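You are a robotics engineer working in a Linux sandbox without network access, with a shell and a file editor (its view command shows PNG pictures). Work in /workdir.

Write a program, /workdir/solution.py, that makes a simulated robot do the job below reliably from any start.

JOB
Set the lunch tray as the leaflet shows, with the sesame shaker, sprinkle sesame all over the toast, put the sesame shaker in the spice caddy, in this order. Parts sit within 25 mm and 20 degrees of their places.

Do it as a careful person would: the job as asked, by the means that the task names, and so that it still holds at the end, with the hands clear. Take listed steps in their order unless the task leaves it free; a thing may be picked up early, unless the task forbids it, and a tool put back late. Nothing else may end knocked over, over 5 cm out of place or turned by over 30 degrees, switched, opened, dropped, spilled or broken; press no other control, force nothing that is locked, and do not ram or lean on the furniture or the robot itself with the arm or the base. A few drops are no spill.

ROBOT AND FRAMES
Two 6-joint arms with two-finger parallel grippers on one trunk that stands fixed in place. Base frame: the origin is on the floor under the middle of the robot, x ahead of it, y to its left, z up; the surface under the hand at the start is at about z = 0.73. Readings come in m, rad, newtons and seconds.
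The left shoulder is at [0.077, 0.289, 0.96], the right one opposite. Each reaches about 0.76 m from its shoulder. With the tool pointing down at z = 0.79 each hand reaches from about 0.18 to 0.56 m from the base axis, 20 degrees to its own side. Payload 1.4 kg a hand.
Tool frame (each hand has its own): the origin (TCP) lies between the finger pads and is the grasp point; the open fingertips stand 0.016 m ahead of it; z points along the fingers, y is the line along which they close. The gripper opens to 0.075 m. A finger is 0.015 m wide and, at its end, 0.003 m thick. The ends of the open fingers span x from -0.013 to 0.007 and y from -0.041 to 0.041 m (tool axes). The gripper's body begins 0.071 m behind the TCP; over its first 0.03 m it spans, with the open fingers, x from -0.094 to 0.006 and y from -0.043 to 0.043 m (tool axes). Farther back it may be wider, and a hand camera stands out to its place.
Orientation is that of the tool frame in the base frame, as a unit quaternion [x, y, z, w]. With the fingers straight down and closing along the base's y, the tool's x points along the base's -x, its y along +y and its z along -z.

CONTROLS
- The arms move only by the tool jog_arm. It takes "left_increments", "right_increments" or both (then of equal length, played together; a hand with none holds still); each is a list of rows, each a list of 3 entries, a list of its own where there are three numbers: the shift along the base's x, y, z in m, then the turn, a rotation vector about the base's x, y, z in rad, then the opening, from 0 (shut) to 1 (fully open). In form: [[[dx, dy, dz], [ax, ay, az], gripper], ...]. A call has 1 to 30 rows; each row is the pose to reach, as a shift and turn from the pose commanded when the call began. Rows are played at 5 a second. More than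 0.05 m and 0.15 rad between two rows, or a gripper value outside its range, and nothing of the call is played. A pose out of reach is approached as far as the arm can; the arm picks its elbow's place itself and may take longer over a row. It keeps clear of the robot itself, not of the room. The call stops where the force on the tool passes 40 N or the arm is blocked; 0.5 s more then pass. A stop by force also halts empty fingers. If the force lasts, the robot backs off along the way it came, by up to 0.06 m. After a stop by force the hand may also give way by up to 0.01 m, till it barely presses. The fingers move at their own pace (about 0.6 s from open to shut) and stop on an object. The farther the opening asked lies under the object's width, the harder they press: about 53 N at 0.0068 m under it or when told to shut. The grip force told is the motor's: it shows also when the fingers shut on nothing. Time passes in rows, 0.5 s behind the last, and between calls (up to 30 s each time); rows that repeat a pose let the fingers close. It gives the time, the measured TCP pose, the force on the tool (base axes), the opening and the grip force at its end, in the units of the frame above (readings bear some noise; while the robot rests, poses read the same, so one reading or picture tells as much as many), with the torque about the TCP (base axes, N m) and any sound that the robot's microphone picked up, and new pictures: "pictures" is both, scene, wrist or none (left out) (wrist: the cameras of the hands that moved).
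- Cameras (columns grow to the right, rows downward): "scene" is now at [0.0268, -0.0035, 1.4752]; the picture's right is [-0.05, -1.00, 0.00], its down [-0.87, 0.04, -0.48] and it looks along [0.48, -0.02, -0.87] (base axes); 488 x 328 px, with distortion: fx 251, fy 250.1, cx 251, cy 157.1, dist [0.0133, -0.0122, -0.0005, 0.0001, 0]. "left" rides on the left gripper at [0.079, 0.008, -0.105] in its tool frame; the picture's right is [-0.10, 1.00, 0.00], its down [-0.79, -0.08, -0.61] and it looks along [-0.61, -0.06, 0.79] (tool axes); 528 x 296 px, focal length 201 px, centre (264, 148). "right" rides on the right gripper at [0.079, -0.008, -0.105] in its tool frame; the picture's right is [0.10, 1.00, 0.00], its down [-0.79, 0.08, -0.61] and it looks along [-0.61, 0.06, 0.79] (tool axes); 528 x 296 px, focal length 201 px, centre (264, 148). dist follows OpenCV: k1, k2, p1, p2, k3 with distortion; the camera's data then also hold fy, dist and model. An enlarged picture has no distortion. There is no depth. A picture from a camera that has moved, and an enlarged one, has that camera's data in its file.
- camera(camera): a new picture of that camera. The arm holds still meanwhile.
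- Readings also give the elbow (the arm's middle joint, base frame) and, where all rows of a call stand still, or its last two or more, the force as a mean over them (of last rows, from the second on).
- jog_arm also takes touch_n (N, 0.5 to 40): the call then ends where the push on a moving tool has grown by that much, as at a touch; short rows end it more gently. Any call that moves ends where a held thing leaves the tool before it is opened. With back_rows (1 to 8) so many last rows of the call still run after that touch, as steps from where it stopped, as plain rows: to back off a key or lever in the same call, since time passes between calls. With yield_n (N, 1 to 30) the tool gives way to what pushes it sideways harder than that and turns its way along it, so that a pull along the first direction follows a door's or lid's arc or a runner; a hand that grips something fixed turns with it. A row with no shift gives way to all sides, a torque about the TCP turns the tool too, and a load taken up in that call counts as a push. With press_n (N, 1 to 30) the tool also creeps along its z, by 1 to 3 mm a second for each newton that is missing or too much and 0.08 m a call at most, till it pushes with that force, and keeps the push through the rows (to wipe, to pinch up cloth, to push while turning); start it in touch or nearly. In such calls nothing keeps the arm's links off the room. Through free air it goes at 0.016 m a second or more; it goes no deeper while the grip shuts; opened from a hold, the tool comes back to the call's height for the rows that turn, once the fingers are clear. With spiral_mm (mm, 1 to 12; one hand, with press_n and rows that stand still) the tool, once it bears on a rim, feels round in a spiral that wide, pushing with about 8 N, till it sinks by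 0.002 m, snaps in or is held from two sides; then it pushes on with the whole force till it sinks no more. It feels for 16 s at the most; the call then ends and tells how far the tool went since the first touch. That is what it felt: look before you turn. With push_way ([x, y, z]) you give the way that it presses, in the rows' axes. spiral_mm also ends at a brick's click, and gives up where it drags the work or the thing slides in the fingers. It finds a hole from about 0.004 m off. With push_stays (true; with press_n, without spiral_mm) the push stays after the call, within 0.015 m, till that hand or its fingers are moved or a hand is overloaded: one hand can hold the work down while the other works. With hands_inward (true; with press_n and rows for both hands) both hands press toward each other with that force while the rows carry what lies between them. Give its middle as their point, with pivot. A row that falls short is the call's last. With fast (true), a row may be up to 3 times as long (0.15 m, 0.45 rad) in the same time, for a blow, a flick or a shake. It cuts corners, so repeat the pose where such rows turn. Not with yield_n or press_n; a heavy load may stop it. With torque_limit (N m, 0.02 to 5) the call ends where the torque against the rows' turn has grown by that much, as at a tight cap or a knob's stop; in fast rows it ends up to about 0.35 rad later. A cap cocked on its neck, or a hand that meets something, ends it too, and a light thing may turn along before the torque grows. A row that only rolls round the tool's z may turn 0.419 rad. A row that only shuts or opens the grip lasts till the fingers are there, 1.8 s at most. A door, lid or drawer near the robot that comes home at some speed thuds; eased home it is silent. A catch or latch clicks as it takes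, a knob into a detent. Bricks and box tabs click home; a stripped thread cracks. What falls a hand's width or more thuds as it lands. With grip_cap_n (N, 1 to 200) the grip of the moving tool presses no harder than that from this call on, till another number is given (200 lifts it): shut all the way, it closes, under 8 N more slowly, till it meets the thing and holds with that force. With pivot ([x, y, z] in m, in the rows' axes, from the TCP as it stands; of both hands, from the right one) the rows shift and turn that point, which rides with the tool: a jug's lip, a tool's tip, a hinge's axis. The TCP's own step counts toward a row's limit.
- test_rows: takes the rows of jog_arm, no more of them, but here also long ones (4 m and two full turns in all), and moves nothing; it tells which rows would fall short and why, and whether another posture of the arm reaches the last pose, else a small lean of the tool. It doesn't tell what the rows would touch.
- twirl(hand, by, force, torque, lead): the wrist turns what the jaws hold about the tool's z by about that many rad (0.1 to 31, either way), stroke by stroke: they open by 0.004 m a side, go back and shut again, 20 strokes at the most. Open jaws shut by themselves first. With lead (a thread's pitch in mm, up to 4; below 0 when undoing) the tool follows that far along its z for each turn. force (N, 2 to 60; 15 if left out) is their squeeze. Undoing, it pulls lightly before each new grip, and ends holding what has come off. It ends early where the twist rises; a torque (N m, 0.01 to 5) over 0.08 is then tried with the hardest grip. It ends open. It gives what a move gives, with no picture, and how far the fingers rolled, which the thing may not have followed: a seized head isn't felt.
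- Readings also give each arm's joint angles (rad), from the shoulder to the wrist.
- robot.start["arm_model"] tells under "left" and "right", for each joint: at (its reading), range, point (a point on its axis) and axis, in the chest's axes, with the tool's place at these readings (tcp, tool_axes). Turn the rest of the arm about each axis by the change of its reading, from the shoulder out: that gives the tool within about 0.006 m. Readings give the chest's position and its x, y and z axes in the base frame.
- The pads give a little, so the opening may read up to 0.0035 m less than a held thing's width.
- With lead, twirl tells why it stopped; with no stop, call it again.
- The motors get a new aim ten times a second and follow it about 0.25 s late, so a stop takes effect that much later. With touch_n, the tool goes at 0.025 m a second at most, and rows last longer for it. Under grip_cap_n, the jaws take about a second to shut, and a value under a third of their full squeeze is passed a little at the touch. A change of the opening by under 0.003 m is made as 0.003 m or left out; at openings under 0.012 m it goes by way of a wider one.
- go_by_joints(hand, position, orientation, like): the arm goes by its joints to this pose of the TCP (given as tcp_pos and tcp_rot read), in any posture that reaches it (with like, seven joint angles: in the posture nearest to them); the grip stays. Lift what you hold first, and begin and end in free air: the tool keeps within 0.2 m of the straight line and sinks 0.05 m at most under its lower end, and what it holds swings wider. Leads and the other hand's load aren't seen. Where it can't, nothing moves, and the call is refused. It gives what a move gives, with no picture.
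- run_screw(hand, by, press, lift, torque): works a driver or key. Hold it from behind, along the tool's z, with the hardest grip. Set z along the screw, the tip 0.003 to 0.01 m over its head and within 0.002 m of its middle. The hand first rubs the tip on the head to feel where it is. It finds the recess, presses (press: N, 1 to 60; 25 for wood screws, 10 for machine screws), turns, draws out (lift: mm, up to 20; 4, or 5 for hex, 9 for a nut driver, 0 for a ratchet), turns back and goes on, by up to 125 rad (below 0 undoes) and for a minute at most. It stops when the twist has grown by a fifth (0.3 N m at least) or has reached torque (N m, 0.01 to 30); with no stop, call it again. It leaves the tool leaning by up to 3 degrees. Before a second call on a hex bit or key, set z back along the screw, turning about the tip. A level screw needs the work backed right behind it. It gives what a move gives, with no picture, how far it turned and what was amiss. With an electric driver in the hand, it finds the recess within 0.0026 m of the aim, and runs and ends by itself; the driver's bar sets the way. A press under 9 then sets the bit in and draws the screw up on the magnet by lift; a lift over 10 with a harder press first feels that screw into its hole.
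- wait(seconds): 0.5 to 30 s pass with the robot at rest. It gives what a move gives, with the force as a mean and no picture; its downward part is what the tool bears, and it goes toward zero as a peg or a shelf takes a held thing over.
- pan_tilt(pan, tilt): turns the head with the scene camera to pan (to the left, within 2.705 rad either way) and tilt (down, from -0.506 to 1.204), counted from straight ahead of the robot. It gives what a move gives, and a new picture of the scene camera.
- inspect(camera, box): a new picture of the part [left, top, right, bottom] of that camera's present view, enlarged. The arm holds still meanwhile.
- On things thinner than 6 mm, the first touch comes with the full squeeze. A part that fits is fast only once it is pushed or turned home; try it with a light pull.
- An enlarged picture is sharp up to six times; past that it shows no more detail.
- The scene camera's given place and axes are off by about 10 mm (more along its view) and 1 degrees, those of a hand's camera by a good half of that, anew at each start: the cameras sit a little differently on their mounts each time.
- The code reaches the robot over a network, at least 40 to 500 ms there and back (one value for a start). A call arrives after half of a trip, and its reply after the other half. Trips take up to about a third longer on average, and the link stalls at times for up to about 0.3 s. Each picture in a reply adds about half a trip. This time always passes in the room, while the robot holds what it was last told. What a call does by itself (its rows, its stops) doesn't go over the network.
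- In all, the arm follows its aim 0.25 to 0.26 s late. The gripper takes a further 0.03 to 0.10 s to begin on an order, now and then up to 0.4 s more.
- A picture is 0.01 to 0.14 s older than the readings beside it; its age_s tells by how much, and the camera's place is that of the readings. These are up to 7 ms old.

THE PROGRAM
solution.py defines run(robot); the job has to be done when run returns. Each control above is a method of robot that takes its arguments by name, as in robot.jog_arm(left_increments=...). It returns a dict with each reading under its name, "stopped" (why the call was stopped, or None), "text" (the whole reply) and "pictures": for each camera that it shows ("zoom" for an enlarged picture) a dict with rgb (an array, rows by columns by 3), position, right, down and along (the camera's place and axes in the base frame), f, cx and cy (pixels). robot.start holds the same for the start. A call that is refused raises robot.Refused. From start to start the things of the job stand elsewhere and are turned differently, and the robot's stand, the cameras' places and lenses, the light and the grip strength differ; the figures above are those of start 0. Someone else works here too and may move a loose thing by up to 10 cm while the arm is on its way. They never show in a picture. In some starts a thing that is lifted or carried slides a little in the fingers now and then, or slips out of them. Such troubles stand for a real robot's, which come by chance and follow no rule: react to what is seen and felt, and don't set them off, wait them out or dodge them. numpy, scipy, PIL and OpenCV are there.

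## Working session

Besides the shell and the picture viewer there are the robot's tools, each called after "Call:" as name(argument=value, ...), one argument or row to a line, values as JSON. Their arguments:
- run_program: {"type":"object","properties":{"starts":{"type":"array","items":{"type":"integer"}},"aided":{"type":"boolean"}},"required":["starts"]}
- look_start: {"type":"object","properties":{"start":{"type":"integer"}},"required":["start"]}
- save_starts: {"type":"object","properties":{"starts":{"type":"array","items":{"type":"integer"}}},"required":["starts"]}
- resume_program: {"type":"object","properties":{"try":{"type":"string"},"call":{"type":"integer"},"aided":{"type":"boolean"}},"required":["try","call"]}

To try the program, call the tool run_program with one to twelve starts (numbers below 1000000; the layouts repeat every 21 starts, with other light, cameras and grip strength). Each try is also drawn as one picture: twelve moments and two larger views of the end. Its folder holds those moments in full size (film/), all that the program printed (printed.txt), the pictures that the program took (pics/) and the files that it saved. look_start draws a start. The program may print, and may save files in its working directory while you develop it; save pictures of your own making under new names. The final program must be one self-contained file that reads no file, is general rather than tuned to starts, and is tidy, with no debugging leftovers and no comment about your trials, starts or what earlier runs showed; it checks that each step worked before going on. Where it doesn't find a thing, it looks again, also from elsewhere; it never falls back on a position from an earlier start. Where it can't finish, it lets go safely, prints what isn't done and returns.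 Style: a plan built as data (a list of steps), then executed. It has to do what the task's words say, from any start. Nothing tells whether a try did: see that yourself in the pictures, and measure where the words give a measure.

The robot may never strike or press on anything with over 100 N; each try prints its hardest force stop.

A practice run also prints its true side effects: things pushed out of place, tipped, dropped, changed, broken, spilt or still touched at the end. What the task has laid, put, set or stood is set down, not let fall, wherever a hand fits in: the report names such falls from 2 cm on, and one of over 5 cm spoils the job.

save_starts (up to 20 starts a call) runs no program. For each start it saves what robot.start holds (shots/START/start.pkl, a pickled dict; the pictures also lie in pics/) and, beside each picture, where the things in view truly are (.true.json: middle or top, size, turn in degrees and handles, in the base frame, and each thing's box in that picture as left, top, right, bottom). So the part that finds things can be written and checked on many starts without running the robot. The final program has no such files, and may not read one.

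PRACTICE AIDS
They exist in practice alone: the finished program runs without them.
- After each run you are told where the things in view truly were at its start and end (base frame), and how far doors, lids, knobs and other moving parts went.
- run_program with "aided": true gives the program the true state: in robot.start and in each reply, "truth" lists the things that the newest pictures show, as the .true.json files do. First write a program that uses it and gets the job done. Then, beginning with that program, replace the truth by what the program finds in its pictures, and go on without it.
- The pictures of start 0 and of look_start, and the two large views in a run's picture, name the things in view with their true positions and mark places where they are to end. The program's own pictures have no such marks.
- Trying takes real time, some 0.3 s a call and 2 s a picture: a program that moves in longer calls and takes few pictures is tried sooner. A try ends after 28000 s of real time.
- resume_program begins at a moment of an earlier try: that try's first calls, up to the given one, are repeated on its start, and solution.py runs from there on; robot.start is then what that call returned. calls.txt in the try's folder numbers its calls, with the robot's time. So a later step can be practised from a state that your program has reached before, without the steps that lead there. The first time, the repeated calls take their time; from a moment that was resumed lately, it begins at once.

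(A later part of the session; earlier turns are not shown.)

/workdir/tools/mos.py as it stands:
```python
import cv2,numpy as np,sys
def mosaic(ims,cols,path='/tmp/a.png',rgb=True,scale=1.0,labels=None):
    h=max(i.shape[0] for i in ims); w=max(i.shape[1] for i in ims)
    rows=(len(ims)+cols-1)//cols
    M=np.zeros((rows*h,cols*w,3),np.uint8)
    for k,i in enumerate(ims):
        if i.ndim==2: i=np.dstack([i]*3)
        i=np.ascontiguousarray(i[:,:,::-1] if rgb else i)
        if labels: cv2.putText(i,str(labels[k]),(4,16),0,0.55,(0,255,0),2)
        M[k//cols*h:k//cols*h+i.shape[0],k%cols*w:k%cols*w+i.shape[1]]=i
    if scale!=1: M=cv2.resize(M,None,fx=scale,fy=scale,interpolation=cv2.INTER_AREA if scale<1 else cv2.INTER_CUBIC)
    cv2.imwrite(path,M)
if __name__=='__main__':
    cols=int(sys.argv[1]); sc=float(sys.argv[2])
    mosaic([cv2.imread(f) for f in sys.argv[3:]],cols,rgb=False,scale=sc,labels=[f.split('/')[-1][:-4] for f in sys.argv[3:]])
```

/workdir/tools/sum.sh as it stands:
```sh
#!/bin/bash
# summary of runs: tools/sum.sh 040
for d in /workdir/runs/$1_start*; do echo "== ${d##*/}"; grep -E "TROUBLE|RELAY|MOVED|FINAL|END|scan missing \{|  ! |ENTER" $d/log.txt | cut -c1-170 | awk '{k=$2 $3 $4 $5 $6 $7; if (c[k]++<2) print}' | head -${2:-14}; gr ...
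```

Call:
run_program(
  starts=[1,109,12,13,15,16,144,19,11,14],
  aided=true,
)

```text
start 1: the program ran to its end; ended at 1497 s after 721 calls; force stops 0; side effects: none; picture: runs/050_start1/film.png
truly, at the start (base frame, m): lunch tray middle [0.356, 0.016, 0.738], turned 91.0 degrees; toast plate middle [0.295, 0.332, 0.74], turned -84.0 degrees; goulash bowl middle [0.277, -0.272, 0.758], turned 10.0 degrees; sprout salad dish middle [0.424, -0.232, 0.747], turned -94.0 degrees; small milk pack middle [0.283, -0.538, 0.766], turned -42.0 degrees; mandarin middle [0.266, -0.457, 0.75], turned 178.0 degrees; grape jelly cup middle [0.625, -0.389, 0.747], turned 27.0 degrees; school spoon middle [0.463, -0.371, 0.746], turned -95.0 degrees; drinking straw middle [0.603, -0.226, 0.797], turned -68.0 degrees; sesame shaker middle [0.517, 0.245, 0.773], turned -145.0 degrees; honey toast middle [0.296, 0.332, 0.743]; caddy top [0.478, 0.384, 0.735], turned -67.0 degrees; spice caddy middle [0.478, 0.384, 0.741], turned -67.0 degrees; spoon rest middle [0.463, -0.364, 0.736], turned -95.0 degrees; school lunch leaflet middle [0.71, 0.065, 0.863], turned -81.0 degrees; straw holder middle [0.603, -0.226, 0.747], turned -68.0 degrees
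truly, at the end (base frame, m): lunch tray middle [0.356, 0.016, 0.738], turned 91.0 degrees; toast plate middle [0.322, 0.087, 0.744], turned -83.0 degrees; goulash bowl middle [0.333, -0.089, 0.762], turned 5.0 degrees; sprout salad dish middle [0.44, -0.007, 0.751], turned -98.0 degrees; small milk pack middle [0.448, -0.115, 0.77], turned 1.0 degrees; mandarin middle [0.456, 0.155, 0.754], turned -179.0 degrees; grape jelly cup middle [0.453, 0.08, 0.751], turned 58.0 degrees; school spoon middle [0.254, -0.071, 0.738], turned -91.0 degrees; drinking straw middle [0.449, -0.115, 0.799], turned -74.0 degrees; sesame shaker middle [0.485, 0.381, 0.778], turned -104.0 degrees; honey toast middle [0.322, 0.086, 0.747]; caddy top [0.479, 0.381, 0.735], turned -66.0 degrees
Trouble: the shaker isn't where it was

start 109: the program ran to its end; ended at 1291 s after 587 calls; force stops 0; side effects: none; picture: runs/050_start109/film.png
truly, at the start (base frame, m): lunch tray middle [0.389, -0.055, 0.738], turned -88.0 degrees; toast plate middle [0.355, 0.279, 0.74], turned -99.0 degrees; goulash bowl middle [0.324, -0.332, 0.758], turned -69.0 degrees; sprout salad dish middle [0.461, -0.328, 0.747], turned -88.0 degrees; small milk pack middle [0.447, -0.452, 0.766], turned 172.0 degrees; mandarin middle [0.352, -0.597, 0.75], turned 27.0 degrees; grape jelly cup middle [0.609, -0.509, 0.747], turned -65.0 degrees; school spoon middle [0.528, -0.474, 0.746], turned -100.0 degrees; drinking straw middle [0.546, -0.314, 0.797], turned -84.0 degrees; sesame shaker middle [0.599, 0.219, 0.773], turned 116.0 degrees; honey toast middle [0.356, 0.279, 0.743]; caddy top [0.605, 0.329, 0.735], turned -66.0 degrees; spoon rest middle [0.529, -0.466, 0.736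], turned -100.0 degrees; straw holder middle [0.545, -0.314, 0.747], turned -84.0 degrees
truly, at the end (base frame, m): lunch tray middle [0.389, -0.055, 0.738], turned -88.0 degrees; toast plate middle [0.356, 0.015, 0.744], turned -96.0 degrees; goulash bowl middle [0.368, -0.164, 0.762], turned -154.0 degrees; sprout salad dish middle [0.472, -0.076, 0.751], turned -84.0 degrees; small milk pack middle [0.483, -0.186, 0.77], turned -179.0 degrees; mandarin middle [0.476, 0.082, 0.754], turned 27.0 degrees; grape jelly cup middle [0.486, 0.011, 0.751], turned 11.0 degrees; school spoon middle [0.289, -0.144, 0.738], turned -88.0 degrees; drinking straw middle [0.483, -0.185, 0.799], turned -88.0 degrees; sesame shaker middle [0.603, 0.32, 0.778], turned 88.0 degrees; honey toast middle [0.357, 0.014, 0.747]; caddy top [0.605, 0.329, 0.735], turned -66.0 degrees
Slip: the bowl slipped out of the fingers
Trouble: the shaker isn't where it was

start 12: the program ran to its end; ended at 740 s after 406 calls; force stops 0; side effects: none; picture: runs/050_start12/film.png
truly, at the start (base frame, m): lunch tray middle [0.479, -0.001, 0.738], turned -90.0 degrees; toast plate middle [0.348, 0.342, 0.74], turned -91.0 degrees; goulash bowl middle [0.33, -0.298, 0.758], turned -20.0 degrees; sprout salad dish middle [0.465, -0.265, 0.747], turned -90.0 degrees; small milk pack middle [0.644, -0.451, 0.766], turned 156.0 degrees; mandarin middle [0.32, -0.48, 0.75], turned -118.0 degrees; grape jelly cup middle [0.656, -0.324, 0.747], turned 87.0 degrees; school spoon middle [0.559, -0.422, 0.746], turned -94.0 degrees; drinking straw middle [0.61, -0.248, 0.797], turned -101.0 degrees; sesame shaker middle [0.49, 0.245, 0.773], turned -156.0 degrees;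 honey toast middle [0.348, 0.342, 0.743]; caddy top [0.533, 0.376, 0.735], turned -9.0 degrees; spoon rest middle [0.56, -0.414, 0.736], turned -94.0 degrees; spice caddy middle [0.533, 0.376, 0.741], turned -9.0 degrees
truly, at the end (base frame, m): lunch tray middle [0.485, 0.115, 0.738], turned -77.0 degrees; toast plate middle [0.436, 0.176, 0.744], turned -108.0 degrees; goulash bowl middle [0.484, 0.007, 0.762], turned -10.0 degrees; sprout salad dish middle [0.572, 0.11, 0.751], turned -75.0 degrees; small milk pack middle [0.603, 0.007, 0.77], turned 102.0 degrees; mandarin middle [0.32, -0.48, 0.75], turned -118.0 degrees; grape jelly cup middle [0.656, -0.324, 0.747], turned 87.0 degrees; school spoon middle [0.452, -0.371, 0.738], turned 3.0 degrees; drinking straw middle [0.603, 0.006, 0.799], turned -102.0 degrees; sesame shaker middle [0.475, 0.319, 0.773], turned -164.0 degrees; honey toast middle [0.437, 0.174, 0.747]; caddy top [0.533, 0.376, 0.735], turned -9.0 degrees
Trouble: the tray isn't where it was
Trouble: a move was refused: row 1 steps farther than a row can; nothing moved
Trouble: the tray isn't where it was
Trouble: no way to carry the milk
Trouble: the fingers didn't close on the milk
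Traceback (most recent call last):
  File "solution.py", line 2230, in run
    try: _run0(Spy(robot))
         ~~~~~^^^^^^^^^^^^
  File "solution.py", line 2084, in run
    left = [step for step in PLAN if not step.is_done(world, step)]
                                         ~~~~~~~~~~~~^^^^^^^^^^^^^
  File "solution.py", line 1864, in stands
    off = inverse(world.poses[step.anchor] @ frame(step.place)) @ world.poses[step.thing]
                                                                  ~~~~~~~~~~~^^^^^^^^^^^^
KeyError: 'straw'

start 13: the program did not end by itself; ended at 2310 s after 1015 calls; force stops 0; side effects: ln shaker is still touched; picture: runs/050_start13/film.png
truly, at the start (base frame, m): lunch tray middle [0.414, -0.006, 0.738], turned -83.0 degrees; toast plate middle [0.292, 0.313, 0.74], turned -90.0 degrees; goulash bowl middle [0.281, -0.298, 0.758], turned -85.0 degrees; sprout salad dish middle [0.415, -0.265, 0.747], turned -90.0 degrees; small milk pack middle [0.311, -0.498, 0.766], turned 139.0 degrees; mandarin middle [0.213, -0.501, 0.75], turned -58.0 degrees; grape jelly cup middle [0.675, -0.297, 0.747], turned 125.0 degrees; school spoon middle [0.439, -0.431, 0.746], turned -83.0 degrees; drinking straw middle [0.534, -0.264, 0.797], turned -61.0 degrees; sesame shaker middle [0.573, 0.237, 0.773], turned -110.0 degrees; honey toast middle [0.292, 0.313, 0.743]; caddy top [0.528, 0.344, 0.735], turned -94.0 degrees; straw holder middle [0.534, -0.264, 0.747], turned -61.0 degrees; spoon rest middle [0.438, -0.423, 0.736], turned -83.0 degrees
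truly, at the end (base frame, m): lunch tray middle [0.414, -0.009, 0.738], turned -83.0 degrees; toast plate middle [0.375, 0.056, 0.744], turned -57.0 degrees; goulash bowl middle [0.403, -0.116, 0.762], turned -78.0 degrees; sprout salad dish middle [0.511, -0.023, 0.751], turned -91.0 degrees; small milk pack middle [0.519, -0.13, 0.77], turned -172.0 degrees; mandarin middle [0.493, 0.135, 0.754], turned -50.0 degrees; grape jelly cup middle [0.507, 0.068, 0.751], turned 143.0 degrees; school spoon middle [0.321, -0.108, 0.738], turned -82.0 degrees; sesame shaker middle [0.454, 0.055, 0.873], turned 84.0 degrees; honey toast middle [0.373, 0.055, 0.747]; school lunch leaflet middle [0.732, 0.047, 0.863], turned -95.0 degrees; spice caddy middle [0.528, 0.344, 0.741], turned -94.0 degrees; straw holder middle [0.534, -0.264, 0.747], turned -61.0 degrees
Slip: the milk slipped out of the fingers
Trouble: the shaker isn't where it was
Trouble: the shaker isn't where it was

start 15: the program ran to its end; ended at 1005 s after 526 calls; force stops 0; side effects: none; picture: runs/050_start15/film.png
truly, at the start (base frame, m): lunch tray middle [0.422, -0.061, 0.738], turned -87.0 degrees; toast plate middle [0.368, 0.256, 0.74], turned -99.0 degrees; goulash bowl middle [0.335, -0.362, 0.758], turned -92.0 degrees; sprout salad dish middle [0.463, -0.319, 0.747], turned -89.0 degrees; small milk pack middle [0.681, -0.381, 0.766], turned 124.0 degrees; mandarin middle [0.365, -0.495, 0.75], turned -142.0 degrees; grape jelly cup middle [0.465, -0.538, 0.747], turned 110.0 degrees; school spoon middle [0.582, -0.471, 0.746], turned -78.0 degrees; drinking straw middle [0.554, -0.3, 0.797], turned -114.0 degrees; sesame shaker middle [0.521, 0.208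, 0.773], turned 37.0 degrees; honey toast middle [0.368, 0.255, 0.743]; caddy top [0.578, 0.346, 0.735], turned -104.0 degrees; spoon rest middle [0.58, -0.463, 0.736], turned -78.0 degrees; straw holder middle [0.554, -0.3, 0.747], turned -114.0 degrees
truly, at the end (base frame, m): lunch tray middle [0.422, -0.061, 0.738], turned -87.0 degrees; toast plate middle [0.388, 0.01, 0.744], turned -116.0 degrees; goulash bowl middle [0.402, -0.168, 0.762], turned -91.0 degrees; sprout salad dish middle [0.504, -0.082, 0.751], turned -86.0 degrees; small milk pack middle [0.517, -0.191, 0.77], turned -177.0 degrees; mandarin middle [0.507, 0.073, 0.754], turned -140.0 degrees; grape jelly cup middle [0.516, 0.004, 0.751], turned 113.0 degrees; school spoon middle [0.319, -0.157, 0.738], turned -86.0 degrees; drinking straw middle [0.517, -0.192, 0.799], turned -117.0 degrees; sesame shaker middle [0.574, 0.336, 0.778], turned 127.0 degrees; honey toast middle [0.386, 0.009, 0.747]; caddy top [0.578, 0.346, 0.735], turned -104.0 degrees
Slip: the plate slipped out of the fingers

start 16: the program ran to its end; ended at 799 s after 439 calls; force stops 0; side effects: none; picture: runs/050_start16/film.png
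truly, at the start (base frame, m): lunch tray middle [0.467, -0.063, 0.738], turned -91.0 degrees; toast plate middle [0.365, 0.304, 0.74], turned -93.0 degrees; goulash bowl middle [0.33, -0.325, 0.758], turned -90.0 degrees; sprout salad dish middle [0.457, -0.323, 0.747], turned -87.0 degrees; small milk pack middle [0.464, -0.48, 0.766], turned -117.0 degrees; mandarin middle [0.334, -0.458, 0.75], turned -141.0 degrees; grape jelly cup middle [0.288, -0.57, 0.747], turned -128.0 degrees; school spoon middle [0.578, -0.461, 0.746], turned -76.0 degrees; drinking straw middle [0.552, -0.312, 0.797], turned -96.0 degrees; sesame shaker middle [0.661, 0.181, 0.773], turned 127.0 degrees; honey toast middle [0.365, 0.303, 0.743]; caddy top [0.611, 0.338, 0.735], turned -94.0 degrees; spoon rest middle [0.576, -0.454, 0.736], turned -76.0 degrees
truly, at the end (base frame, m): lunch tray middle [0.467, -0.063, 0.738], turned -91.0 degrees; toast plate middle [0.44, 0.005, 0.744], turned -73.0 degrees; goulash bowl middle [0.442, -0.168, 0.762], turned -95.0 degrees; sprout salad dish middle [0.545, -0.092, 0.751], turned -99.0 degrees; small milk pack middle [0.553, -0.198, 0.77], turned -91.0 degrees; mandarin middle [0.569, 0.063, 0.754], turned -144.0 degrees; grape jelly cup middle [0.567, -0.002, 0.751], turned -129.0 degrees; school spoon middle [0.362, -0.146, 0.738], turned -91.0 degrees; drinking straw middle [0.554, -0.198, 0.799], turned -76.0 degrees; sesame shaker middle [0.612, 0.335, 0.778], turned -148.0 degrees; honey toast middle [0.439, 0.004, 0.747]; caddy top [0.611, 0.338, 0.735], turned -94.0 degrees

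start 144: the program ran to its end; ended at 1441 s after 844 calls; force stops 0; side effects: none; picture: runs/050_start144/film.png
truly, at the start (base frame, m): lunch tray middle [0.44, 0.08, 0.738], turned -91.0 degrees; toast plate middle [0.299, 0.442, 0.74], turned -91.0 degrees; goulash bowl middle [0.361, -0.423, 0.758], turned -49.0 degrees; sprout salad dish middle [0.326, -0.218, 0.747], turned -127.0 degrees; small milk pack middle [0.663, -0.188, 0.766], turned -84.0 degrees; mandarin middle [0.213, -0.4, 0.75], turned 76.0 degrees; grape jelly cup middle [0.21, -0.307, 0.747], turned 51.0 degrees; school spoon middle [0.537, -0.327, 0.746], turned -93.0 degrees; drinking straw middle [0.569, -0.172, 0.797], turned -102.0 degrees; sesame shaker middle [0.476, 0.335, 0.773], turned -176.0 degrees; honey toast middle [0.3, 0.441, 0.743]; caddy top [0.472, 0.452, 0.735], turned 169.0 degrees; spoon rest middle [0.538, -0.319, 0.736], turned -93.0 degrees
truly, at the end (base frame, m): lunch tray middle [0.44, 0.08, 0.738], turned -91.0 degrees; toast plate middle [0.41, 0.152, 0.744], turned -104.0 degrees; goulash bowl middle [0.415, -0.024, 0.762], turned -53.0 degrees; sprout salad dish middle [0.525, 0.054, 0.751], turned -113.0 degrees; small milk pack middle [0.525, -0.055, 0.77], turned -90.0 degrees; mandarin middle [0.535, 0.212, 0.754], turned 163.0 degrees; grape jelly cup middle [0.539, 0.14, 0.751], turned 65.0 degrees; school spoon middle [0.332, -0.003, 0.738], turned -91.0 degrees; sesame shaker middle [0.481, 0.439, 0.778], turned -119.0 degrees; honey toast middle [0.409, 0.152, 0.747]; caddy top [0.473, 0.444, 0.735], turned 167.0 degrees
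Trouble: the straw isn't where it was
Trouble: the fingers didn't close on the straw
Trouble: the straw isn't where it was
Trouble: the caddy isn't where it was
Trouble: the caddy isn't where it was
Trouble: the caddy isn't where it was
Not done: set_thing shaker, caddy

start 19: the program ran to its end; ended at 970 s after 528 calls; force stops 0; side effects: none; picture: runs/050_start19/film.png
truly, at the start (base frame, m): lunch tray middle [0.343, -0.016, 0.738], turned -93.0 degrees; toast plate middle [0.299, 0.335, 0.74], turned -81.0 degrees; goulash bowl middle [0.28, -0.275, 0.758], turned -90.0 degrees; sprout salad dish middle [0.607, -0.369, 0.747], turned 162.0 degrees; small milk pack middle [0.366, -0.507, 0.766], turned -171.0 degrees; mandarin middle [0.256, -0.38, 0.75], turned 6.0 degrees; grape jelly cup middle [0.418, -0.333, 0.747], turned 154.0 degrees; school spoon middle [0.51, -0.411, 0.746], turned -86.0 degrees; drinking straw middle [0.435, -0.255, 0.797], turned -116.0 degrees; sesame shaker middle [0.447, 0.301, 0.773], turned 177.0 degrees; honey toast middle [0.3, 0.335, 0.743]; caddy top [0.587, 0.368, 0.735], turned -98.0 degrees; straw holder middle [0.435, -0.255, 0.747], turned -116.0 degrees; spoon rest middle [0.51, -0.403, 0.736], turned -86.0 degrees
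truly, at the end (base frame, m): lunch tray middle [0.343, -0.016, 0.738], turned -93.0 degrees; toast plate middle [0.32, 0.06, 0.744], turned -104.0 degrees; goulash bowl middle [0.313, -0.116, 0.762], turned -96.0 degrees; sprout salad dish middle [0.43, -0.042, 0.751], turned 161.0 degrees; small milk pack middle [0.424, -0.157, 0.77], turned 176.0 degrees; mandarin middle [0.451, 0.111, 0.754], turned 20.0 degrees; grape jelly cup middle [0.446, 0.04, 0.751], turned 149.0 degrees; school spoon middle [0.229, -0.102, 0.738], turned -93.0 degrees; drinking straw middle [0.424, -0.156, 0.799], turned -95.0 degrees; sesame shaker middle [0.597, 0.358, 0.778], turned -163.0 degrees; honey toast middle [0.319, 0.06, 0.747]; caddy top [0.587, 0.368, 0.735], turned -98.0 degrees
Slip: the mandarin slipped out of the fingers

start 11: the program ran to its end; ended at 929 s after 467 calls; force stops 0; side effects: none; picture: runs/050_start11/film.png
truly, at the start (base frame, m): lunch tray middle [0.414, 0.049, 0.738], turned 178.0 degrees; toast plate middle [0.345, 0.337, 0.74], turned -91.0 degrees; goulash bowl middle [0.31, -0.241, 0.758], turned -109.0 degrees; sprout salad dish middle [0.462, -0.186, 0.747], turned -165.0 degrees; small milk pack middle [0.736, -0.316, 0.766], turned 174.0 degrees; mandarin middle [0.436, -0.348, 0.75], turned -52.0 degrees; grape jelly cup middle [0.357, -0.489, 0.747], turned -91.0 degrees; school spoon middle [0.588, -0.308, 0.746], turned -97.0 degrees; drinking straw middle [0.567, -0.172, 0.797], turned -89.0 degrees; sesame shaker middle [0.502, 0.29, 0.773], turned 179.0 degrees; honey toast middle [0.345, 0.336, 0.743]; caddy top [0.604, 0.408, 0.735], turned 151.0 degrees
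truly, at the end (base frame, m): lunch tray middle [0.414, 0.049, 0.738], turned 178.0 degrees; toast plate middle [0.488, 0.078, 0.744], turned -73.0 degrees; goulash bowl middle [0.308, 0.079, 0.762], turned -114.0 degrees; sprout salad dish middle [0.387, -0.029, 0.751], turned -169.0 degrees; small milk pack middle [0.277, -0.037, 0.77], turned -91.0 degrees; mandarin middle [0.546, -0.043, 0.754], turned -39.0 degrees; grape jelly cup middle [0.47, -0.051, 0.751], turned -93.0 degrees; school spoon middle [0.328, 0.157, 0.738], turned 178.0 degrees; sesame shaker middle [0.614, 0.403, 0.778], turned 176.0 degrees; honey toast middle [0.489, 0.077, 0.747]; caddy top [0.604, 0.408, 0.735], turned 151.0 degrees
Trouble: the tray isn't where it was
Trouble: the caddy isn't where it was

start 14: the program ran to its end; ended at 954 s after 494 calls; force stops 0; side effects: none; picture: runs/050_start14/film.png
truly, at the start (base frame, m): lunch tray middle [0.428, -0.021, 0.738], turned -3.0 degrees; toast plate middle [0.359, 0.262, 0.74], turned -90.0 degrees; goulash bowl middle [0.336, -0.262, 0.758], turned 83.0 degrees; sprout salad dish middle [0.473, -0.235, 0.747], turned 84.0 degrees; small milk pack middle [0.45, -0.401, 0.766], turned -104.0 degrees; mandarin middle [0.321, -0.41, 0.75], turned -110.0 degrees; grape jelly cup middle [0.684, -0.318, 0.747], turned -81.0 degrees; school spoon middle [0.52, -0.459, 0.746], turned -91.0 degrees; drinking straw middle [0.44, -0.324, 0.797], turned -105.0 degrees; sesame shaker middle [0.618, 0.26, 0.773], turned 6.0 degrees; honey toast middle [0.36, 0.261, 0.743]; straw holder middle [0.44, -0.324, 0.747], turned -105.0 degrees; spice caddy middle [0.533, 0.26, 0.741], turned -89.0 degrees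; spoon rest middle [0.521, -0.451, 0.736], turned -91.0 degrees
truly, at the end (base frame, m): lunch tray middle [0.428, -0.021, 0.738], turned -3.0 degrees; toast plate middle [0.501, 0.006, 0.744], turned -94.0 degrees; goulash bowl middle [0.321, 0.01, 0.762], turned 81.0 degrees; sprout salad dish middle [0.4, -0.099, 0.751], turned 97.0 degrees; small milk pack middle [0.289, -0.104, 0.77], turned -94.0 degrees; mandarin middle [0.554, -0.123, 0.754], turned -114.0 degrees; grape jelly cup middle [0.484, -0.121, 0.751], turned -55.0 degrees; school spoon middle [0.343, 0.094, 0.738], turned 178.0 degrees; sesame shaker middle [0.538, 0.245, 0.778], turned 2.0 degrees; honey toast middle [0.502, 0.005, 0.747]; caddy top [0.533, 0.26, 0.735], turned -89.0 degrees
Slip: the shaker slipped out of the fingers
Trouble: the left arm was stopped: stopped in row 6 (left hand): the held thing left the tool; the commanded pose is now the measured one
Trouble: the shaker isn't found
```

```bash
cd /workdir; tools/sum.sh 050 12; tail -5 runs/050_start13/calls.txt | cut -c1-200; cat runs/050_start13/printed.txt | tail
```

```text
== 050_start1
[69]   MOVED goulash bowl [ 277. -272.  758.] -> [ 283. -270.  759.] tilt 1 yaw 10.0 1.0
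[211] ENTER 0.0006
[623]   MOVED caddy [480. 381. 735.] -> [480. 380. 741.] tilt None yaw -66.0 -66.0
[623]   MOVED spice caddy [480. 381. 741.] -> [480. 379. 747.] tilt 7 yaw -66.0 -66.0
[624]   MOVED caddy [480. 380. 741.] -> [479. 381. 735.] tilt None yaw -66.0 -66.0
[624]   MOVED spice caddy [480. 379. 747.] -> [479. 381. 741.] tilt 0 yaw -66.0 -66.0
[634] TROUBLE the shaker isn't where it was
[641] scan missing {'shaker'} tra0.69 lea1.00 pla0.92 toa0.74 bow0.78 mil0.79 jel0.88 man0.91 sal0.97 spo1.00 cad0.68
[721] END cpu 51
[721] FINAL pla[ 0 -2] bow[-1  0] sal[-1  2] mil[-2  1] man[-3  5] jel[ 0 -1] spo[-1  3]
[608] seeds [57 20 36 12 22 32 32 26 30] n 529 on 388 
doses 12 [605]   dose spots [3] tips [132.3] way [190.  50.] mouth [93.]
== 050_start109
[79]   ! jog_arm stopped in row 6 (right hand): the held thing left the tool; the commanded pose is now the measured one stopped in row 6 (right hand): the held thing lef
[79] TROUBLE the bowl slipped out of the fingers
[262] ENTER 0.0006
[481] TROUBLE the shaker isn't where it was
[488] scan missing {'shaker'} tra0.74 lea0.98 pla0.92 toa0.75 bow0.74 mil0.79 jel0.89 man0.99 sal0.93 spo1.00 cad0.84
[587] END cpu 43
[587] FINAL pla[1 0] bow[2 0] sal[-1  0] mil[-1  0] man[ 0 -5] jel[-1  0] spo[-1  4]
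[562] seeds [40 26 17 50 41 29 25 33 46] n 603 on 422 
doses 6 [559]   dose spots [4] tips [134.3] way [170. 290.] mouth [92.]
== 050_start11
[36]   MOVED toast plate [345. 337. 740.] -> [351. 338. 740.] tilt 0 yaw -91.0 -88.0
[222] ENTER 0.0012
[250] TROUBLE the tray isn't where it was
[309] RELAY [ 340. -200.  730.]
[354]   MOVED school spoon [ 337. -188.  734.] -> [ 340. -193.  734.] tilt 3 yaw -127.0 -127.0
[441] TROUBLE the caddy isn't where it was
[467] END cpu 38
[467] FINAL pla[-1 -1] bow[ 1 -1] sal[-1 -3] mil[-1  2] man[ -1 -10] jel[ 3 -1] spo[4 2]
[432] seeds [33 29 29 25 23 31 28 34 19] n 497 on 371 
doses 2 [429]   dose spots [1 2 3 5 7] tips [127.  128.2 129.4 130.6 131.8] way [60. 10.
== 050_start12
[148]   MOVED lunch tray [479.  -1. 738.] -> [487.  46. 738.] tilt 0 yaw -90.0 -83.0
[148]   MOVED toast plate [446.  69. 744.] -> [446. 112. 744.] tilt 0 yaw -121.0 -114.0
[148]   MOVED goulash bowl [ 454. -106.  762.] -> [474. -61. 762.] tilt 0 yaw -23.0 -16.0
[148]   MOVED sprout salad dish [563. -25. 751.] -> [573.  31. 751.] tilt 0 yaw -88.0 -81.0
[148]   MOVED school spoon [ 559. -422.  746.] -> [ 480. -360.  746.] tilt 0 yaw -94.0 -98.0
[148]   MOVED spoon rest [ 560. -414.  736.] -> [ 473. -348.  736.] tilt 0 yaw -94.0 -100.0
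[150]   MOVED lunch tray [487.  46. 738.] -> [484.  57. 738.] tilt 0 yaw -83.0 -83.0
[150]   MOVED toast plate [446. 112. 744.] -> [442. 122. 744.] tilt 0 yaw -114.0 -114.0
[150]   MOVED goulash bowl [474. -61. 762.] -> [472. -51. 762.] tilt 0 yaw -16.0 -16.0
[150]   MOVED sprout salad dish [573.  31. 751.] -> [570.  43. 751.] tilt 0 yaw -81.0 -81.0
[150]   MOVED sesame shaker [490. 249. 773.] -> [487. 260. 773.] tilt 0 yaw -156.0 -157.0
[152]   MOVED lunch tray [484.  57. 738.] -> [482.  66. 738.] tilt 0 yaw -83.0 -82.0
doses 0 
== 050_start13
[156]   ! jog_arm stopped in row 11 (right hand): the held thing left the tool; the commanded pose is now the measured one stopped in row 11 (right hand): the held thing 
[156] TROUBLE the milk slipped out of the fingers
[164] scan missing {'milk'} tra0.86 lea1.00 pla0.97 toa0.75 bow0.75 jel0.75 man0.97 sal0.97 spo1.00 str0.85 sha0.72 cad0.81
[243] ENTER 0.0006
[375]   MOVED toast plate [372.  57. 744.] -> [383.  38. 744.] tilt 0 yaw -102.0 -94.0
[393]   MOVED toast plate [383.  38. 744.] -> [382.  43. 744.] tilt 0 yaw -94.0 -95.0
[454] scan missing {'shaker'} tra0.72 lea1.00 pla0.93 toa0.74 bow0.75 mil0.75 jel0.81 man0.98 sal0.97 spo1.00 sha0.29 cad0.81
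[473]   MOVED toast plate [382.  43. 744.] -> [388.  43. 744.] tilt 0 yaw -95.0 -92.0
[473]   MOVED sprout salad dish [502. -20. 751.] -> [511. -21. 751.] tilt 0 yaw -81.0 -91.0
[500] scan missing {'shaker'} tra0.69 lea1.00 pla0.96 toa0.74 bow0.74 mil0.78 jel0.82 man0.98 sal0.97 spo1.00 cad0.81
[822] TROUBLE the shaker isn't where it was
[829] scan missing {'shaker'} tra0.71 lea1.00 pla0.97 toa0.74 bow0.75 mil0.74 jel0.82 man0.98 sal0.96 spo1.00 cad0.82
[1004] seeds [1 0 0 0 0 0 0 0 0] n 114 on 10 
doses 17 [1001]   dose spots [0 1 2 3 4] tips [127.  128.2 129.4 130.6 131.8] way [180.  
== 050_start14
[217] ENTER 0.0012
[306]   MOVED school spoon [ 520. -459.  746.] -> [ 525. -460.  749.] tilt 1 yaw -91.0 -92.0
[351]   MOVED sesame shaker [618. 260. 773.] -> [623. 262. 777.] tilt 1 yaw 6.0 5.0
[364] TROUBLE the shaker slipped out of the fingers
[365]   ! jog_arm stopped in row 6 (left hand): the held thing left the tool; the commanded pose is now the measured one stopped in row 6 (left hand): the held thing left
[365] TROUBLE the left arm was stopped: stopped in row 6 (left hand): the held thing left the tool; the commanded pose is now the measured one
[365] TROUBLE the shaker isn't found
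[372] scan missing {'shaker'} tra0.91 lea0.99 pla0.82 toa0.73 bow0.73 mil0.83 jel0.90 man0.94 sal0.87 spo0.98 cad0.89
[494] END cpu 37
[494] FINAL pla[1 0] bow[2 0] sal[-1 -3] mil[-1  1] man[ 3 -2] jel[ 1 -2] spo[ 5 -3]
[472] seeds [49 33 13 27 37 37 19 29 27] n 521 on 408 
doses 4 [469]   dose spots [2] tips [136.5] way [100.  40.] mouth [96.]
== 050_start144
[38]   MOVED toast plate [299. 442. 740.] -> [307. 440. 740.] tilt 0 yaw -91.0 -96.0
[142]   MOVED drinking straw [ 569. -172.  797.] -> [ 534. -177.  797.] tilt 4 yaw -102.0 -141.0
[142]   MOVED straw holder [ 569. -172.  747.] -> [ 534. -180.  747.] tilt 0 yaw -102.0 -149.0
[166] TROUBLE the straw isn't where it was
[249] TROUBLE the fingers didn't close on the straw
[262] TROUBLE the straw isn't where it was
[334] ENTER 0.0012
[345] RELAY [ 320. -160.  730.]
[413] RELAY [ 260. -140.  730.]
[580]   MOVED caddy [472. 452. 735.] -> [471. 446. 735.] tilt None yaw 169.0 168.0
[580]   MOVED spice caddy [472. 452. 741.] -> [471. 446. 741.] tilt 0 yaw 169.0 168.0
[589] scan missing {'shaker'} tra0.68 lea1.00 pla0.98 toa0.77 bow0.73 mil0.89 jel0.95 man0.96 sal0.94 spo1.00 sha0.34 cad0.83
[562] seeds [51 20 37 20 38 57 29 23 23] n 540 on 423 
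doses 2 [559]   dose spots [0 1 2 4 5] tips [127.  128.2 129.4 130.6 131.8] way [70.  0.
== 050_start15
[38]   MOVED toast plate [368. 256. 740.] -> [375. 254. 740.] tilt 0 yaw -99.0 -103.0
[46]   ! jog_arm stopped in row 9 (right hand): the held thing left the tool; the commanded pose is now the measured one stopped in row 9 (right hand): the held thing lef
[46] TROUBLE the plate slipped out of the fingers
[279] ENTER 0.0006
[526] END cpu 34
[526] FINAL pla[-1  1] bow[ 0 -1] sal[ 0 -1] mil[ 0 -1] man[ 5 -5] jel[ 2 -2] spo[ 4 -1]
[467] seeds [34 45 54 11 14 23 53 31 24] n 566 on 416 
doses 3 [463]   dose spots [3 4] tips [133.  133.9] way [50.  0.] mouth [81. 82.]
== 050_start16
[109]   MOVED sprout salad dish [ 457. -323.  747.] -> [ 458. -319.  750.] tilt 4 yaw -87.0 -79.0
[233] ENTER 0.0006
[439] END cpu 30
[439] FINAL pla[4 3] bow[-1  2] sal[ 3 -4] mil[-2 -1] man[6 3] jel[-1  0] spo[-1  3]
[416] seeds [100  24  26  32  27  31  54  36  38] n 666 on 531 
doses 3 [412]   dose spots [4] tips [132.] way [230.  50.] mouth [85.]
== 050_start19
[41]   MOVED toast plate [299. 335. 740.] -> [307. 336. 740.] tilt 0 yaw -81.0 -77.0
[245] ENTER 0.0006
[272]   ! jog_arm stopped in row 15 (right hand): the held thing left the tool; the commanded pose is now the measured one stopped in row 15 (right hand): the held thing 
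[272] TROUBLE the mandarin slipped out of the fingers
[528] END cpu 36
[528] FINAL pla[-3  4] bow[-5  0] sal[-4  6] mil[ 2 -1] man[2 4] jel[1 1] spo[ 6 -2]
[506] seeds [55 25 23 24 16 22 26 43 28] n 469 on 367 
doses 4 [503]   dose spots [1 2 3 7] tips [125.5 126.7 127.9 129.1] way [80. 50.] mouth 
1011 2301.9 s jog_arm
1012 2304.1 s jog_arm
1013 2305.6 s jog_arm
1014 2308.1 s jog_arm
1015 2309.6 s jog_arm
Slip: the milk slipped out of the fingers
Trouble: the shaker isn't where it was
Trouble: the shaker isn't where it was
```

```bash
cd /workdir; for s in 1 109 12 13 15 16 144 19 11 14; do ls -l --time-style=+%H:%M runs/050_start$s/log.txt | awk '{print $6,$7}'; done; ls -l --time-style=+%H:%M:%S runs/050_start13/ | awk '{print $6,$7}' | grep -E "v[0-9]|t[0-9]" | sort | awk 'NR%6==0' | tr '\n' ';'; echo; awk '/^\[3[4-9][0-9]\]|^\[[4-9][0-9][0-9]\]|^\[1[0-9][0-9][0-9]\]/' runs/050_start13/log.txt | grep -E "TROUBLE|RELAY|MOVED|TAKE|best_pose|seeds|dose|fingers|scan" | cut -c1-190
```

```text
10:42 runs/050_start1/log.txt
10:33 runs/050_start109/log.txt
10:14 runs/050_start12/log.txt
17:35 runs/050_start13/log.txt
10:25 runs/050_start15/log.txt
10:19 runs/050_start16/log.txt
10:31 runs/050_start144/log.txt
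10:26 runs/050_start19/log.txt
10:21 runs/050_start11/log.txt
10:24 runs/050_start14/log.txt
10:01:57 v026.jpg;10:02:48 v051.jpg;10:03:38 v082.jpg;10:04:40 v118.jpg;10:05:33 v147.jpg;10:06:36 v177.jpg;10:07:35 v210.jpg;10:08:47 v259.jpg;10:09:37 v291.jpg;10:10:27 v325.jpg;10:11:22 v358.jpg;10:16:22 t395.png;10:19:32 v441.jpg;10:21:04 v477.jpg;10:34:19 v503.jpg;10:54:11 v526.jpg;11:10:48 v556.jpg;11:54:54 v602.jpg;12:22:13 v641.jpg;13:06:19 t692.png;13:32:11 v730.jpg;14:01:33 v763.jpg;14:38:16 v818.jpg;14:51:17 v840.jpg;15:15:58 v874.jpg;16:11:50 v928.jpg;16:32:41 v950.jpg;17:09:59 v986.jpg;
[349]   fingers 0.023 width 0.0232 grip 0.0 F [0.2 1.  9.3]
[358] scan missing  tra0.72 lea1.00 pla0.95 toa0.74 bow0.74 mil0.76 jel0.80 man0.98 sal0.97 spo1.00 sha0.72 cad0.81
[358] TAKE shaker left tilt 56 at [-2.1  0.6 52.3] cock [0.0, 0.0, 0.0] cost 4.6 cpu 33
[367]   fingers 0.000 width 0.0413 grip 21.1 F [ 0.2 -0.1  2.3]
[373] seeds [0 0 0 0 0 0 0 0 0] n 35 on 1 
[375]   MOVED toast plate [372.  57. 744.] -> [383.  38. 744.] tilt 0 yaw -102.0 -94.0
[391]   dose spots [0 1 2 3 4] tips [121.  122.2 123.4 124.6 125.8] way [60. 10.] mouth [65. 75. 66. 69. 72.]
[393]   MOVED toast plate [383.  38. 744.] -> [382.  43. 744.] tilt 0 yaw -94.0 -95.0
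[395] seeds [24  0  1 81  0  0  0 48 50] n 325 on 270 
[413]   dose spots [1 2 4 5 6] tips [127.  127.9 128.9 129.8 130.7] way [60. 10.] mouth [82. 74. 80. 86. 89.]
[416] seeds [24  0  1 92  0  0  0 49 52] n 331 on 276 
[433]   dose spots [1 2 4 5 6] tips [131.6 132.8 134.  135.2 135.4] way [230.  30.] mouth [ 82.  81. 109. 103. 108.]
[436] seeds [21  0  1 88  0  0  0 50 50] n 328 on 278 
[445]   fingers 0.048 width 0.0481 grip 0.0 F [-0.8 -0.7  0. ]
[454] scan missing {'shaker'} tra0.72 lea1.00 pla0.93 toa0.74 bow0.75 mil0.75 jel0.81 man0.98 sal0.97 spo1.00 sha0.29 cad0.81
[454] best_pose 1 1.69 [300.1 442.2 753.8] tilt 89 head -24 TRUE [0.305, 0.424, 0.751] z0 0.729 tilt 90 yaw -113.0
[454] best_pose 1 0.03 [361.6 -19.1 776.8] tilt 13 head -26 TRUE [0.305, 0.424, 0.751] z0 0.729 tilt 90 yaw -113.0
[454] best_pose 1 -0.01 [460.  143.1 786.5] tilt 33 head -156 TRUE [0.305, 0.424, 0.751] z0 0.729 tilt 90 yaw -113.0
[463] best_pose 3 1.20 [298.7 438.9 756.5] tilt 89 head -23 TRUE [0.305, 0.424, 0.751] z0 0.729 tilt 90 yaw -113.0
[463] TAKE plate left tilt 17 at [-17.3  92.1  23.8] cock [0.0, 0.0, 0.0] cost 0.8 cpu 42
[473]   MOVED toast plate [382.  43. 744.] -> [388.  43. 744.] tilt 0 yaw -95.0 -92.0
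[473]   MOVED sprout salad dish [502. -20. 751.] -> [511. -21. 751.] tilt 0 yaw -81.0 -91.0
[473]   fingers 0.000 width 0.0024 grip 56.0 F [ 0.7 -0.1  5.5]
[491]   fingers 0.014 width 0.0138 grip 0.2 F [-1.5  0.1  1.8]
[500] scan missing {'shaker'} tra0.69 lea1.00 pla0.96 toa0.74 bow0.74 mil0.78 jel0.82 man0.98 sal0.97 spo1.00 cad0.81
[500] best_pose 1 1.70 [300.8 443.1 751.9] tilt 91 head -21 TRUE [0.305, 0.424, 0.751] z0 0.729 tilt 90 yaw -113.0
[500] best_pose 1 0.00 [402.4  11.4 777.6] tilt 19 head 82 TRUE [0.305, 0.424, 0.751] z0 0.729 tilt 90 yaw -113.0
[500] best_pose 1 0.08 [ 853.7 -505.   755.3] tilt 109 head 74 TRUE [0.305, 0.424, 0.751] z0 0.729 tilt 90 yaw -113.0
[509] best_pose 3 1.22 [299.8 439.8 756.6] tilt 87 head -24 TRUE [0.305, 0.424, 0.751] z0 0.729 tilt 90 yaw -113.0
[509] TAKE fallen shaker left tilt 33 at [ 7.3  0.  23.2] cock [0.0, 0.0, 0.0] cost 0.2 cpu 49
[518]   fingers 0.000 width 0.0413 grip 20.7 F [0.6 0.5 0.7]
[537]   fingers 0.052 width 0.0521 grip 0.2 F [-0.1  0.5  1.8]
[546] scan missing  tra0.72 lea1.00 pla0.97 toa0.73 bow0.75 mil0.74 jel0.82 man0.98 sal0.96 spo1.00 sha0.55 cad0.80
[546] TAKE shaker left tilt 52 at [-0.5  0.8 54. ] cock [0.0, 0.0, 0.0] cost 4.2 cpu 53
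[554]   fingers 0.000 width 0.0413 grip 22.1 F [ 0.1  0.5 -0.2]
[559] seeds [1 0 0 0 0 0 0 0 0] n 93 on 5 
[576]   dose spots [0 1 2 3 4] tips [121.  122.2 123.4 124.6 125.8] way [180.  50.] mouth [61. 62. 66. 69. 69.]
[579] seeds [1 0 0 0 0 0 0 0 0] n 101 on 6 
[596]   dose spots [0 1 2 3 4] tips [127.  128.2 129.4 130.6 131.8] way [180.  50.] mouth [73. 74. 78. 80. 80.]
[599] seeds [1 0 0 0 0 0 0 0 0] n 101 on 5 
[616]   dose spots [0 1 2 3 4] tips [133.  134.2 134.8 134.8 134.8] way [190.  70.] mouth [87. 89. 90. 90. 88.]
[619] seeds [1 0 0 0 0 0 0 0 0] n 109 on 5 
[629]   fingers 0.052 width 0.0516 grip 0.0 F [ 0.2 -0.8  1.7]
[637] scan missing  tra0.72 lea1.00 pla0.96 toa0.74 bow0.73 mil0.74 jel0.82 man0.98 sal0.97 spo1.00 sha0.60 cad0.80
[637] TAKE shaker left tilt 52 at [-0.5  0.8 54. ] cock [0.0, 0.0, 0.0] cost 4.2 cpu 61
[646]   fingers 0.000 width 0.0410 grip 21.7 F [-1.3 -1.   3.3]
[652] seeds [0 0 0 0 0 0 0 0 0] n 103 on 14 
[669]   dose spots [0 1 2 3 4] tips [121.  122.2 123.4 124.6 125.8] way [180.  50.] mouth [64. 64. 68. 71. 71.]
[672] seeds [0 0 0 0 0 0 0 0 0] n 103 on 10 
[689]   dose spots [0 1 2 3 4] tips [127.  128.2 129.4 130.6 131.8] way [180.  50.] mouth [75. 78. 80. 82. 82.]
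[692] seeds [0 0 0 0 0 0 0 0 0] n 102 on 12 
[709]   dose spots [0 1 2 3 4] tips [133.  134.2 134.8 134.8 134.8] way [190.  70.] mouth [89. 91. 92. 92. 90.]
[712] seeds [0 0 0 0 0 0 0 0 0] n 96 on 15 
[720]   fingers 0.052 width 0.0518 grip 0.1 F [ 0.8 -0.2  1. ]
[728] scan missing  tra0.72 lea1.00 pla0.97 toa0.74 bow0.73 mil0.75 jel0.82 man0.98 sal0.98 spo1.00 sha0.59 cad0.81
[728] TAKE shaker left tilt 52 at [-0.5  0.8 54. ] cock [0.0, 0.0, 0.0] cost 4.2 cpu 68
[735]   fingers 0.000 width 0.0416 grip 21.0 F [ 0.2 -1.3 -0.5]
[740] seeds [0 0 0 0 0 0 0 0 0] n 102 on 16 
[757]   dose spots [0 1 2 3 4] tips [121.  122.2 123.4 124.6 125.8] way [180.  50.] mouth [63. 63. 68. 70. 70.]
[760] seeds [0 0 0 0 0 0 0 0 0] n 103 on 16 
[777]   dose spots [0 1 2 3 4] tips [127.  128.2 129.4 130.6 131.8] way [180.  50.] mouth [75. 77. 79. 81. 82.]
[780] seeds [1 0 0 0 0 0 0 0 0] n 106 on 13 
[797]   dose spots [0 1 2 3 4] tips [133.  134.2 134.8 134.8 134.8] way [190.  70.] mouth [88. 90. 91. 91. 89.]
[800] seeds [0 0 0 0 0 0 0 0 0] n 110 on 12 
[810]   fingers 0.051 width 0.0508 grip 0.1 F [1.1 0.3 9.7]
[818] scan missing  tra0.72 lea1.00 pla0.96 toa0.74 bow0.74 mil0.75 jel0.82 man0.98 sal0.98 spo1.00 sha0.55 cad0.80
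[818] TAKE shaker left tilt 52 at [-0.5  0.8 54. ] cock [0.0, 0.0, 0.0] cost 4.2 cpu 74
[822] TROUBLE the shaker isn't where it was
[829] scan missing {'shaker'} tra0.71 lea1.00 pla0.97 toa0.74 bow0.75 mil0.74 jel0.82 man0.98 sal0.96 spo1.00 cad0.82
[829] best_pose 1 1.14 [292.1 457.4 777.3] tilt 5 head -104 TRUE [0.296, 0.439, 0.773] z0 0.73 tilt 0 yaw -125.0
[829] best_pose 1 0.02 [402.5   9.3 777.7] tilt 21 head 77 TRUE [0.296, 0.439, 0.773] z0 0.73 tilt 0 yaw -125.0
[829] best_pose 1 0.08 [ 853.4 -538.1  757. ] tilt 82 head -107 TRUE [0.296, 0.439, 0.773] z0 0.73 tilt 0 yaw -125.0
[838] best_pose 3 0.65 [290.3 453.9 777. ] tilt 2 head 19 TRUE [0.296, 0.439, 0.773] z0 0.73 tilt 0 yaw -125.0
[838] TAKE shaker left tilt 52 at [-0.2  0.9 54. ] cock [0.0, 0.0, 0.0] cost 4.2 cpu 82
[846]   fingers 0.000 width 0.0413 grip 20.9 F [1.1 0.5 1.3]
[851] seeds [1 0 0 0 0 0 0 0 1] n 113 on 9 
[868]   dose spots [0 1 2 3 4] tips [121.1 122.3 123.5 124.7 125.9] way [180.  60.] mouth [65. 66. 70. 72. 72.]
[871] seeds [1 0 0 0 0 0 0 0 0] n 102 on 9 
[888]   dose spots [0 1 2 3 4] tips [127.1 128.3 129.5 130.7 131.9] way [180.  70.] mouth [77. 79. 81. 84. 84.]
[891] seeds [0 0 0 0 0 0 0 0 0] n 115 on 7 
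[908]   dose spots [0 1 2 3 4] tips [133.1 134.3 134.9 134.9 134.9] way [200.  90.] mouth [91. 91. 94. 94. 92.]
[911] seeds [1 0 0 0 0 0 0 0 0] n 115 on 8 
[920]   fingers 0.052 width 0.0516 grip 0.1 F [ 0.2 -0.2  1.6]
[928] scan missing  tra0.72 lea1.00 pla0.97 toa0.73 bow0.74 mil0.68 jel0.82 man0.98 sal0.97 spo1.00 sha0.55 cad0.81
[928] TAKE shaker left tilt 52 at [-0.5  0.8 54. ] cock [0.0, 0.0, 0.0] cost 4.2 cpu 89
[932] TROUBLE the shaker isn't where it was
[939] scan missing {'shaker'} tra0.71 lea1.00 pla0.97 toa0.73 bow0.75 mil0.74 jel0.82 man0.98 sal0.97 spo1.00 cad0.81
[939] best_pose 1 1.23 [304.1 440.7 774.8] tilt 3 head -124 TRUE [0.307, 0.422, 0.773] z0 0.73 tilt 0 yaw -132.0
[939] best_pose 1 0.03 [402.    9.1 778.2] tilt 22 head 76 TRUE [0.307, 0.422, 0.773] z0 0.73 tilt 0 yaw -132.0
[939] best_pose 1 0.08 [ 844.8 -540.8  764. ] tilt 72 head -120 TRUE [0.307, 0.422, 0.773] z0 0.73 tilt 0 yaw -132.0
[948] best_pose 3 0.74 [301.1 436.  776.7] tilt 2 head 38 TRUE [0.307, 0.422, 0.773] z0 0.73 tilt 0 yaw -132.0
[948] TAKE shaker left tilt 52 at [ 0.  1. 54.] cock [0.0, 0.0, 0.0] cost 4.2 cpu 97
[955]   fingers 0.000 width 0.0408 grip 21.5 F [-0.5 -0.1  0.5]
[960] seeds [1 0 0 0 0 0 0 0 0] n 118 on 6 
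[979]   dose spots [0 1 2 3 4] tips [121.  122.2 123.4 124.6 125.8] way [90. 80.] mouth [65. 67. 70. 70. 72.]
[983] seeds [1 0 0 0 0 0 0 0 0] n 116 on 8 
[1001]   dose spots [0 1 2 3 4] tips [127.  128.2 129.4 130.6 131.8] way [180.  80.] mouth [76. 78. 80. 83. 83.]
[1004] seeds [1 0 0 0 0 0 0 0 0] n 114 on 10 
```

```bash
cd /workdir; python3 tools/mos.py 2 1.0 runs/050_start13/t{373,395,436,559}.png; cp /tmp/a.png /tmp/b.png; awk '/^\[3[5-9][0-9]\]|^\[4[0-5][0-9]\]/' runs/050_start13/log.txt | grep -E "look|reach|travel" | cut -c1-230
```

```text
[361] look l shaker d [ 2  0  3 -1 -8  1] tra 0.25/8 jel 0.97/34 sal 0.58/19 sha 0.88/16 mil 0.52/27 | shaker pos [567.9 250.4 729.9] tilt 0.0 TRUE [0.573, 0.237, 0.773] z0 0.73 tilt 0 yaw -110.0
[363] look l shaker d [ 0  1  1  1 -3 -1] tra 0.60/10 jel 0.68/44 man 0.91/33 sal 0.92/12 sha 0.81/16 mil 0.67/6 | shaker pos [564.  250.9 729.8] tilt 0.0 TRUE [0.573, 0.237, 0.773] z0 0.73 tilt 0 yaw -110.0
[370] look l None d [-2  0 -2 -1  5  1] tra 0.79/28 man 0.93/40 cad 0.63/46 sha 0.40/20 | shaker pos [561.  250.1 740.1] tilt 0.5 TRUE [0.572, 0.234, 0.785] z0 0.741 tilt 0 yaw -111.0
[372]   travel heights [12. 12.] cost 0.16
[375]   travel heights [13.3 28.2] cost 0.33
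[376] look l plate d [ 2  0  0 -1 -7  3] tra 0.79/42 pla 0.74/43 bow 0.16/49 spo 0.98/43 mil 0.14/51 sha 0.00/20 | shaker pos [238.7 -10.7 757.8] tilt 0.6 TRUE [0.242, -0.031, 0.787] z0 0.737 tilt 28 yaw 177.0
[394]   travel heights [28. 12.] cost 0.35
[397]   travel heights [15.8 36.4] cost 0.25
[398] look l plate d [ 0  0  2 -3 -8 -4] tra 0.56/39 pla 0.47/40 bow 0.21/19 jel 0.34/32 man 0.91/35 sal 0.21/14 spo 0.95/20 mil 0.12/32 sha 0.00/20 | shaker pos [353.1 156.4 763.5] tilt 1.4 TRUE [0.359, 0.14, 0.793] z0 0.747 tilt
[415]   travel heights [36.9 12. ] cost 0.25
[418]   travel heights [13.3 12. ] cost 0.13
[419] look l plate d [ 1 -1  1 -6 -5  1] tra 0.60/30 pla 0.27/45 bow 0.11/9 jel 0.18/22 man 0.76/21 sal 0.25/4 cad 0.64/14 mil 0.00/5 sha 0.00/20 | shaker pos [307.9 275.5 742.8] tilt 0.3 TRUE [0.311, 0.26, 0.771] z0 0.727 tilt 55
[435]   travel heights [12.6 12. ] cost 0.13
[438]   travel heights [12.7 12.7] cost 0.08
[439] look l None d [ 0 -2  1 -8 -4 -5] tra 0.96/23 pla 0.56/55 bow 0.00/19 jel 0.16/19 man 0.69/16 sal 0.00/7 spo 0.00/16 cad 0.14/29 mil 0.07/28 sha 0.00/20 | shaker pos [300.  436.6 742.8] tilt 0.7 TRUE [0.309, 0.42, 0.769] z0 
[441] look l None d [0 0 0 1 0 0] tra 0.91/22 pla 0.57/56 bow 0.00/19 jel 0.26/19 man 0.69/16 sal 0.00/7 spo 0.25/16 cad 0.10/29 mil 0.07/28 sha 0.00/20 | shaker pos [299.1 439.5 743.5] tilt 0.3 TRUE [0.308, 0.424, 0.77] z0 0.73 t
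[457] look l None d [-1  1  0  5  3 -1] tra 0.86/14 pla 0.81/27 bow 0.22/9 sal 0.20/5 spo 0.85/20 cad 0.96/46 | 
```

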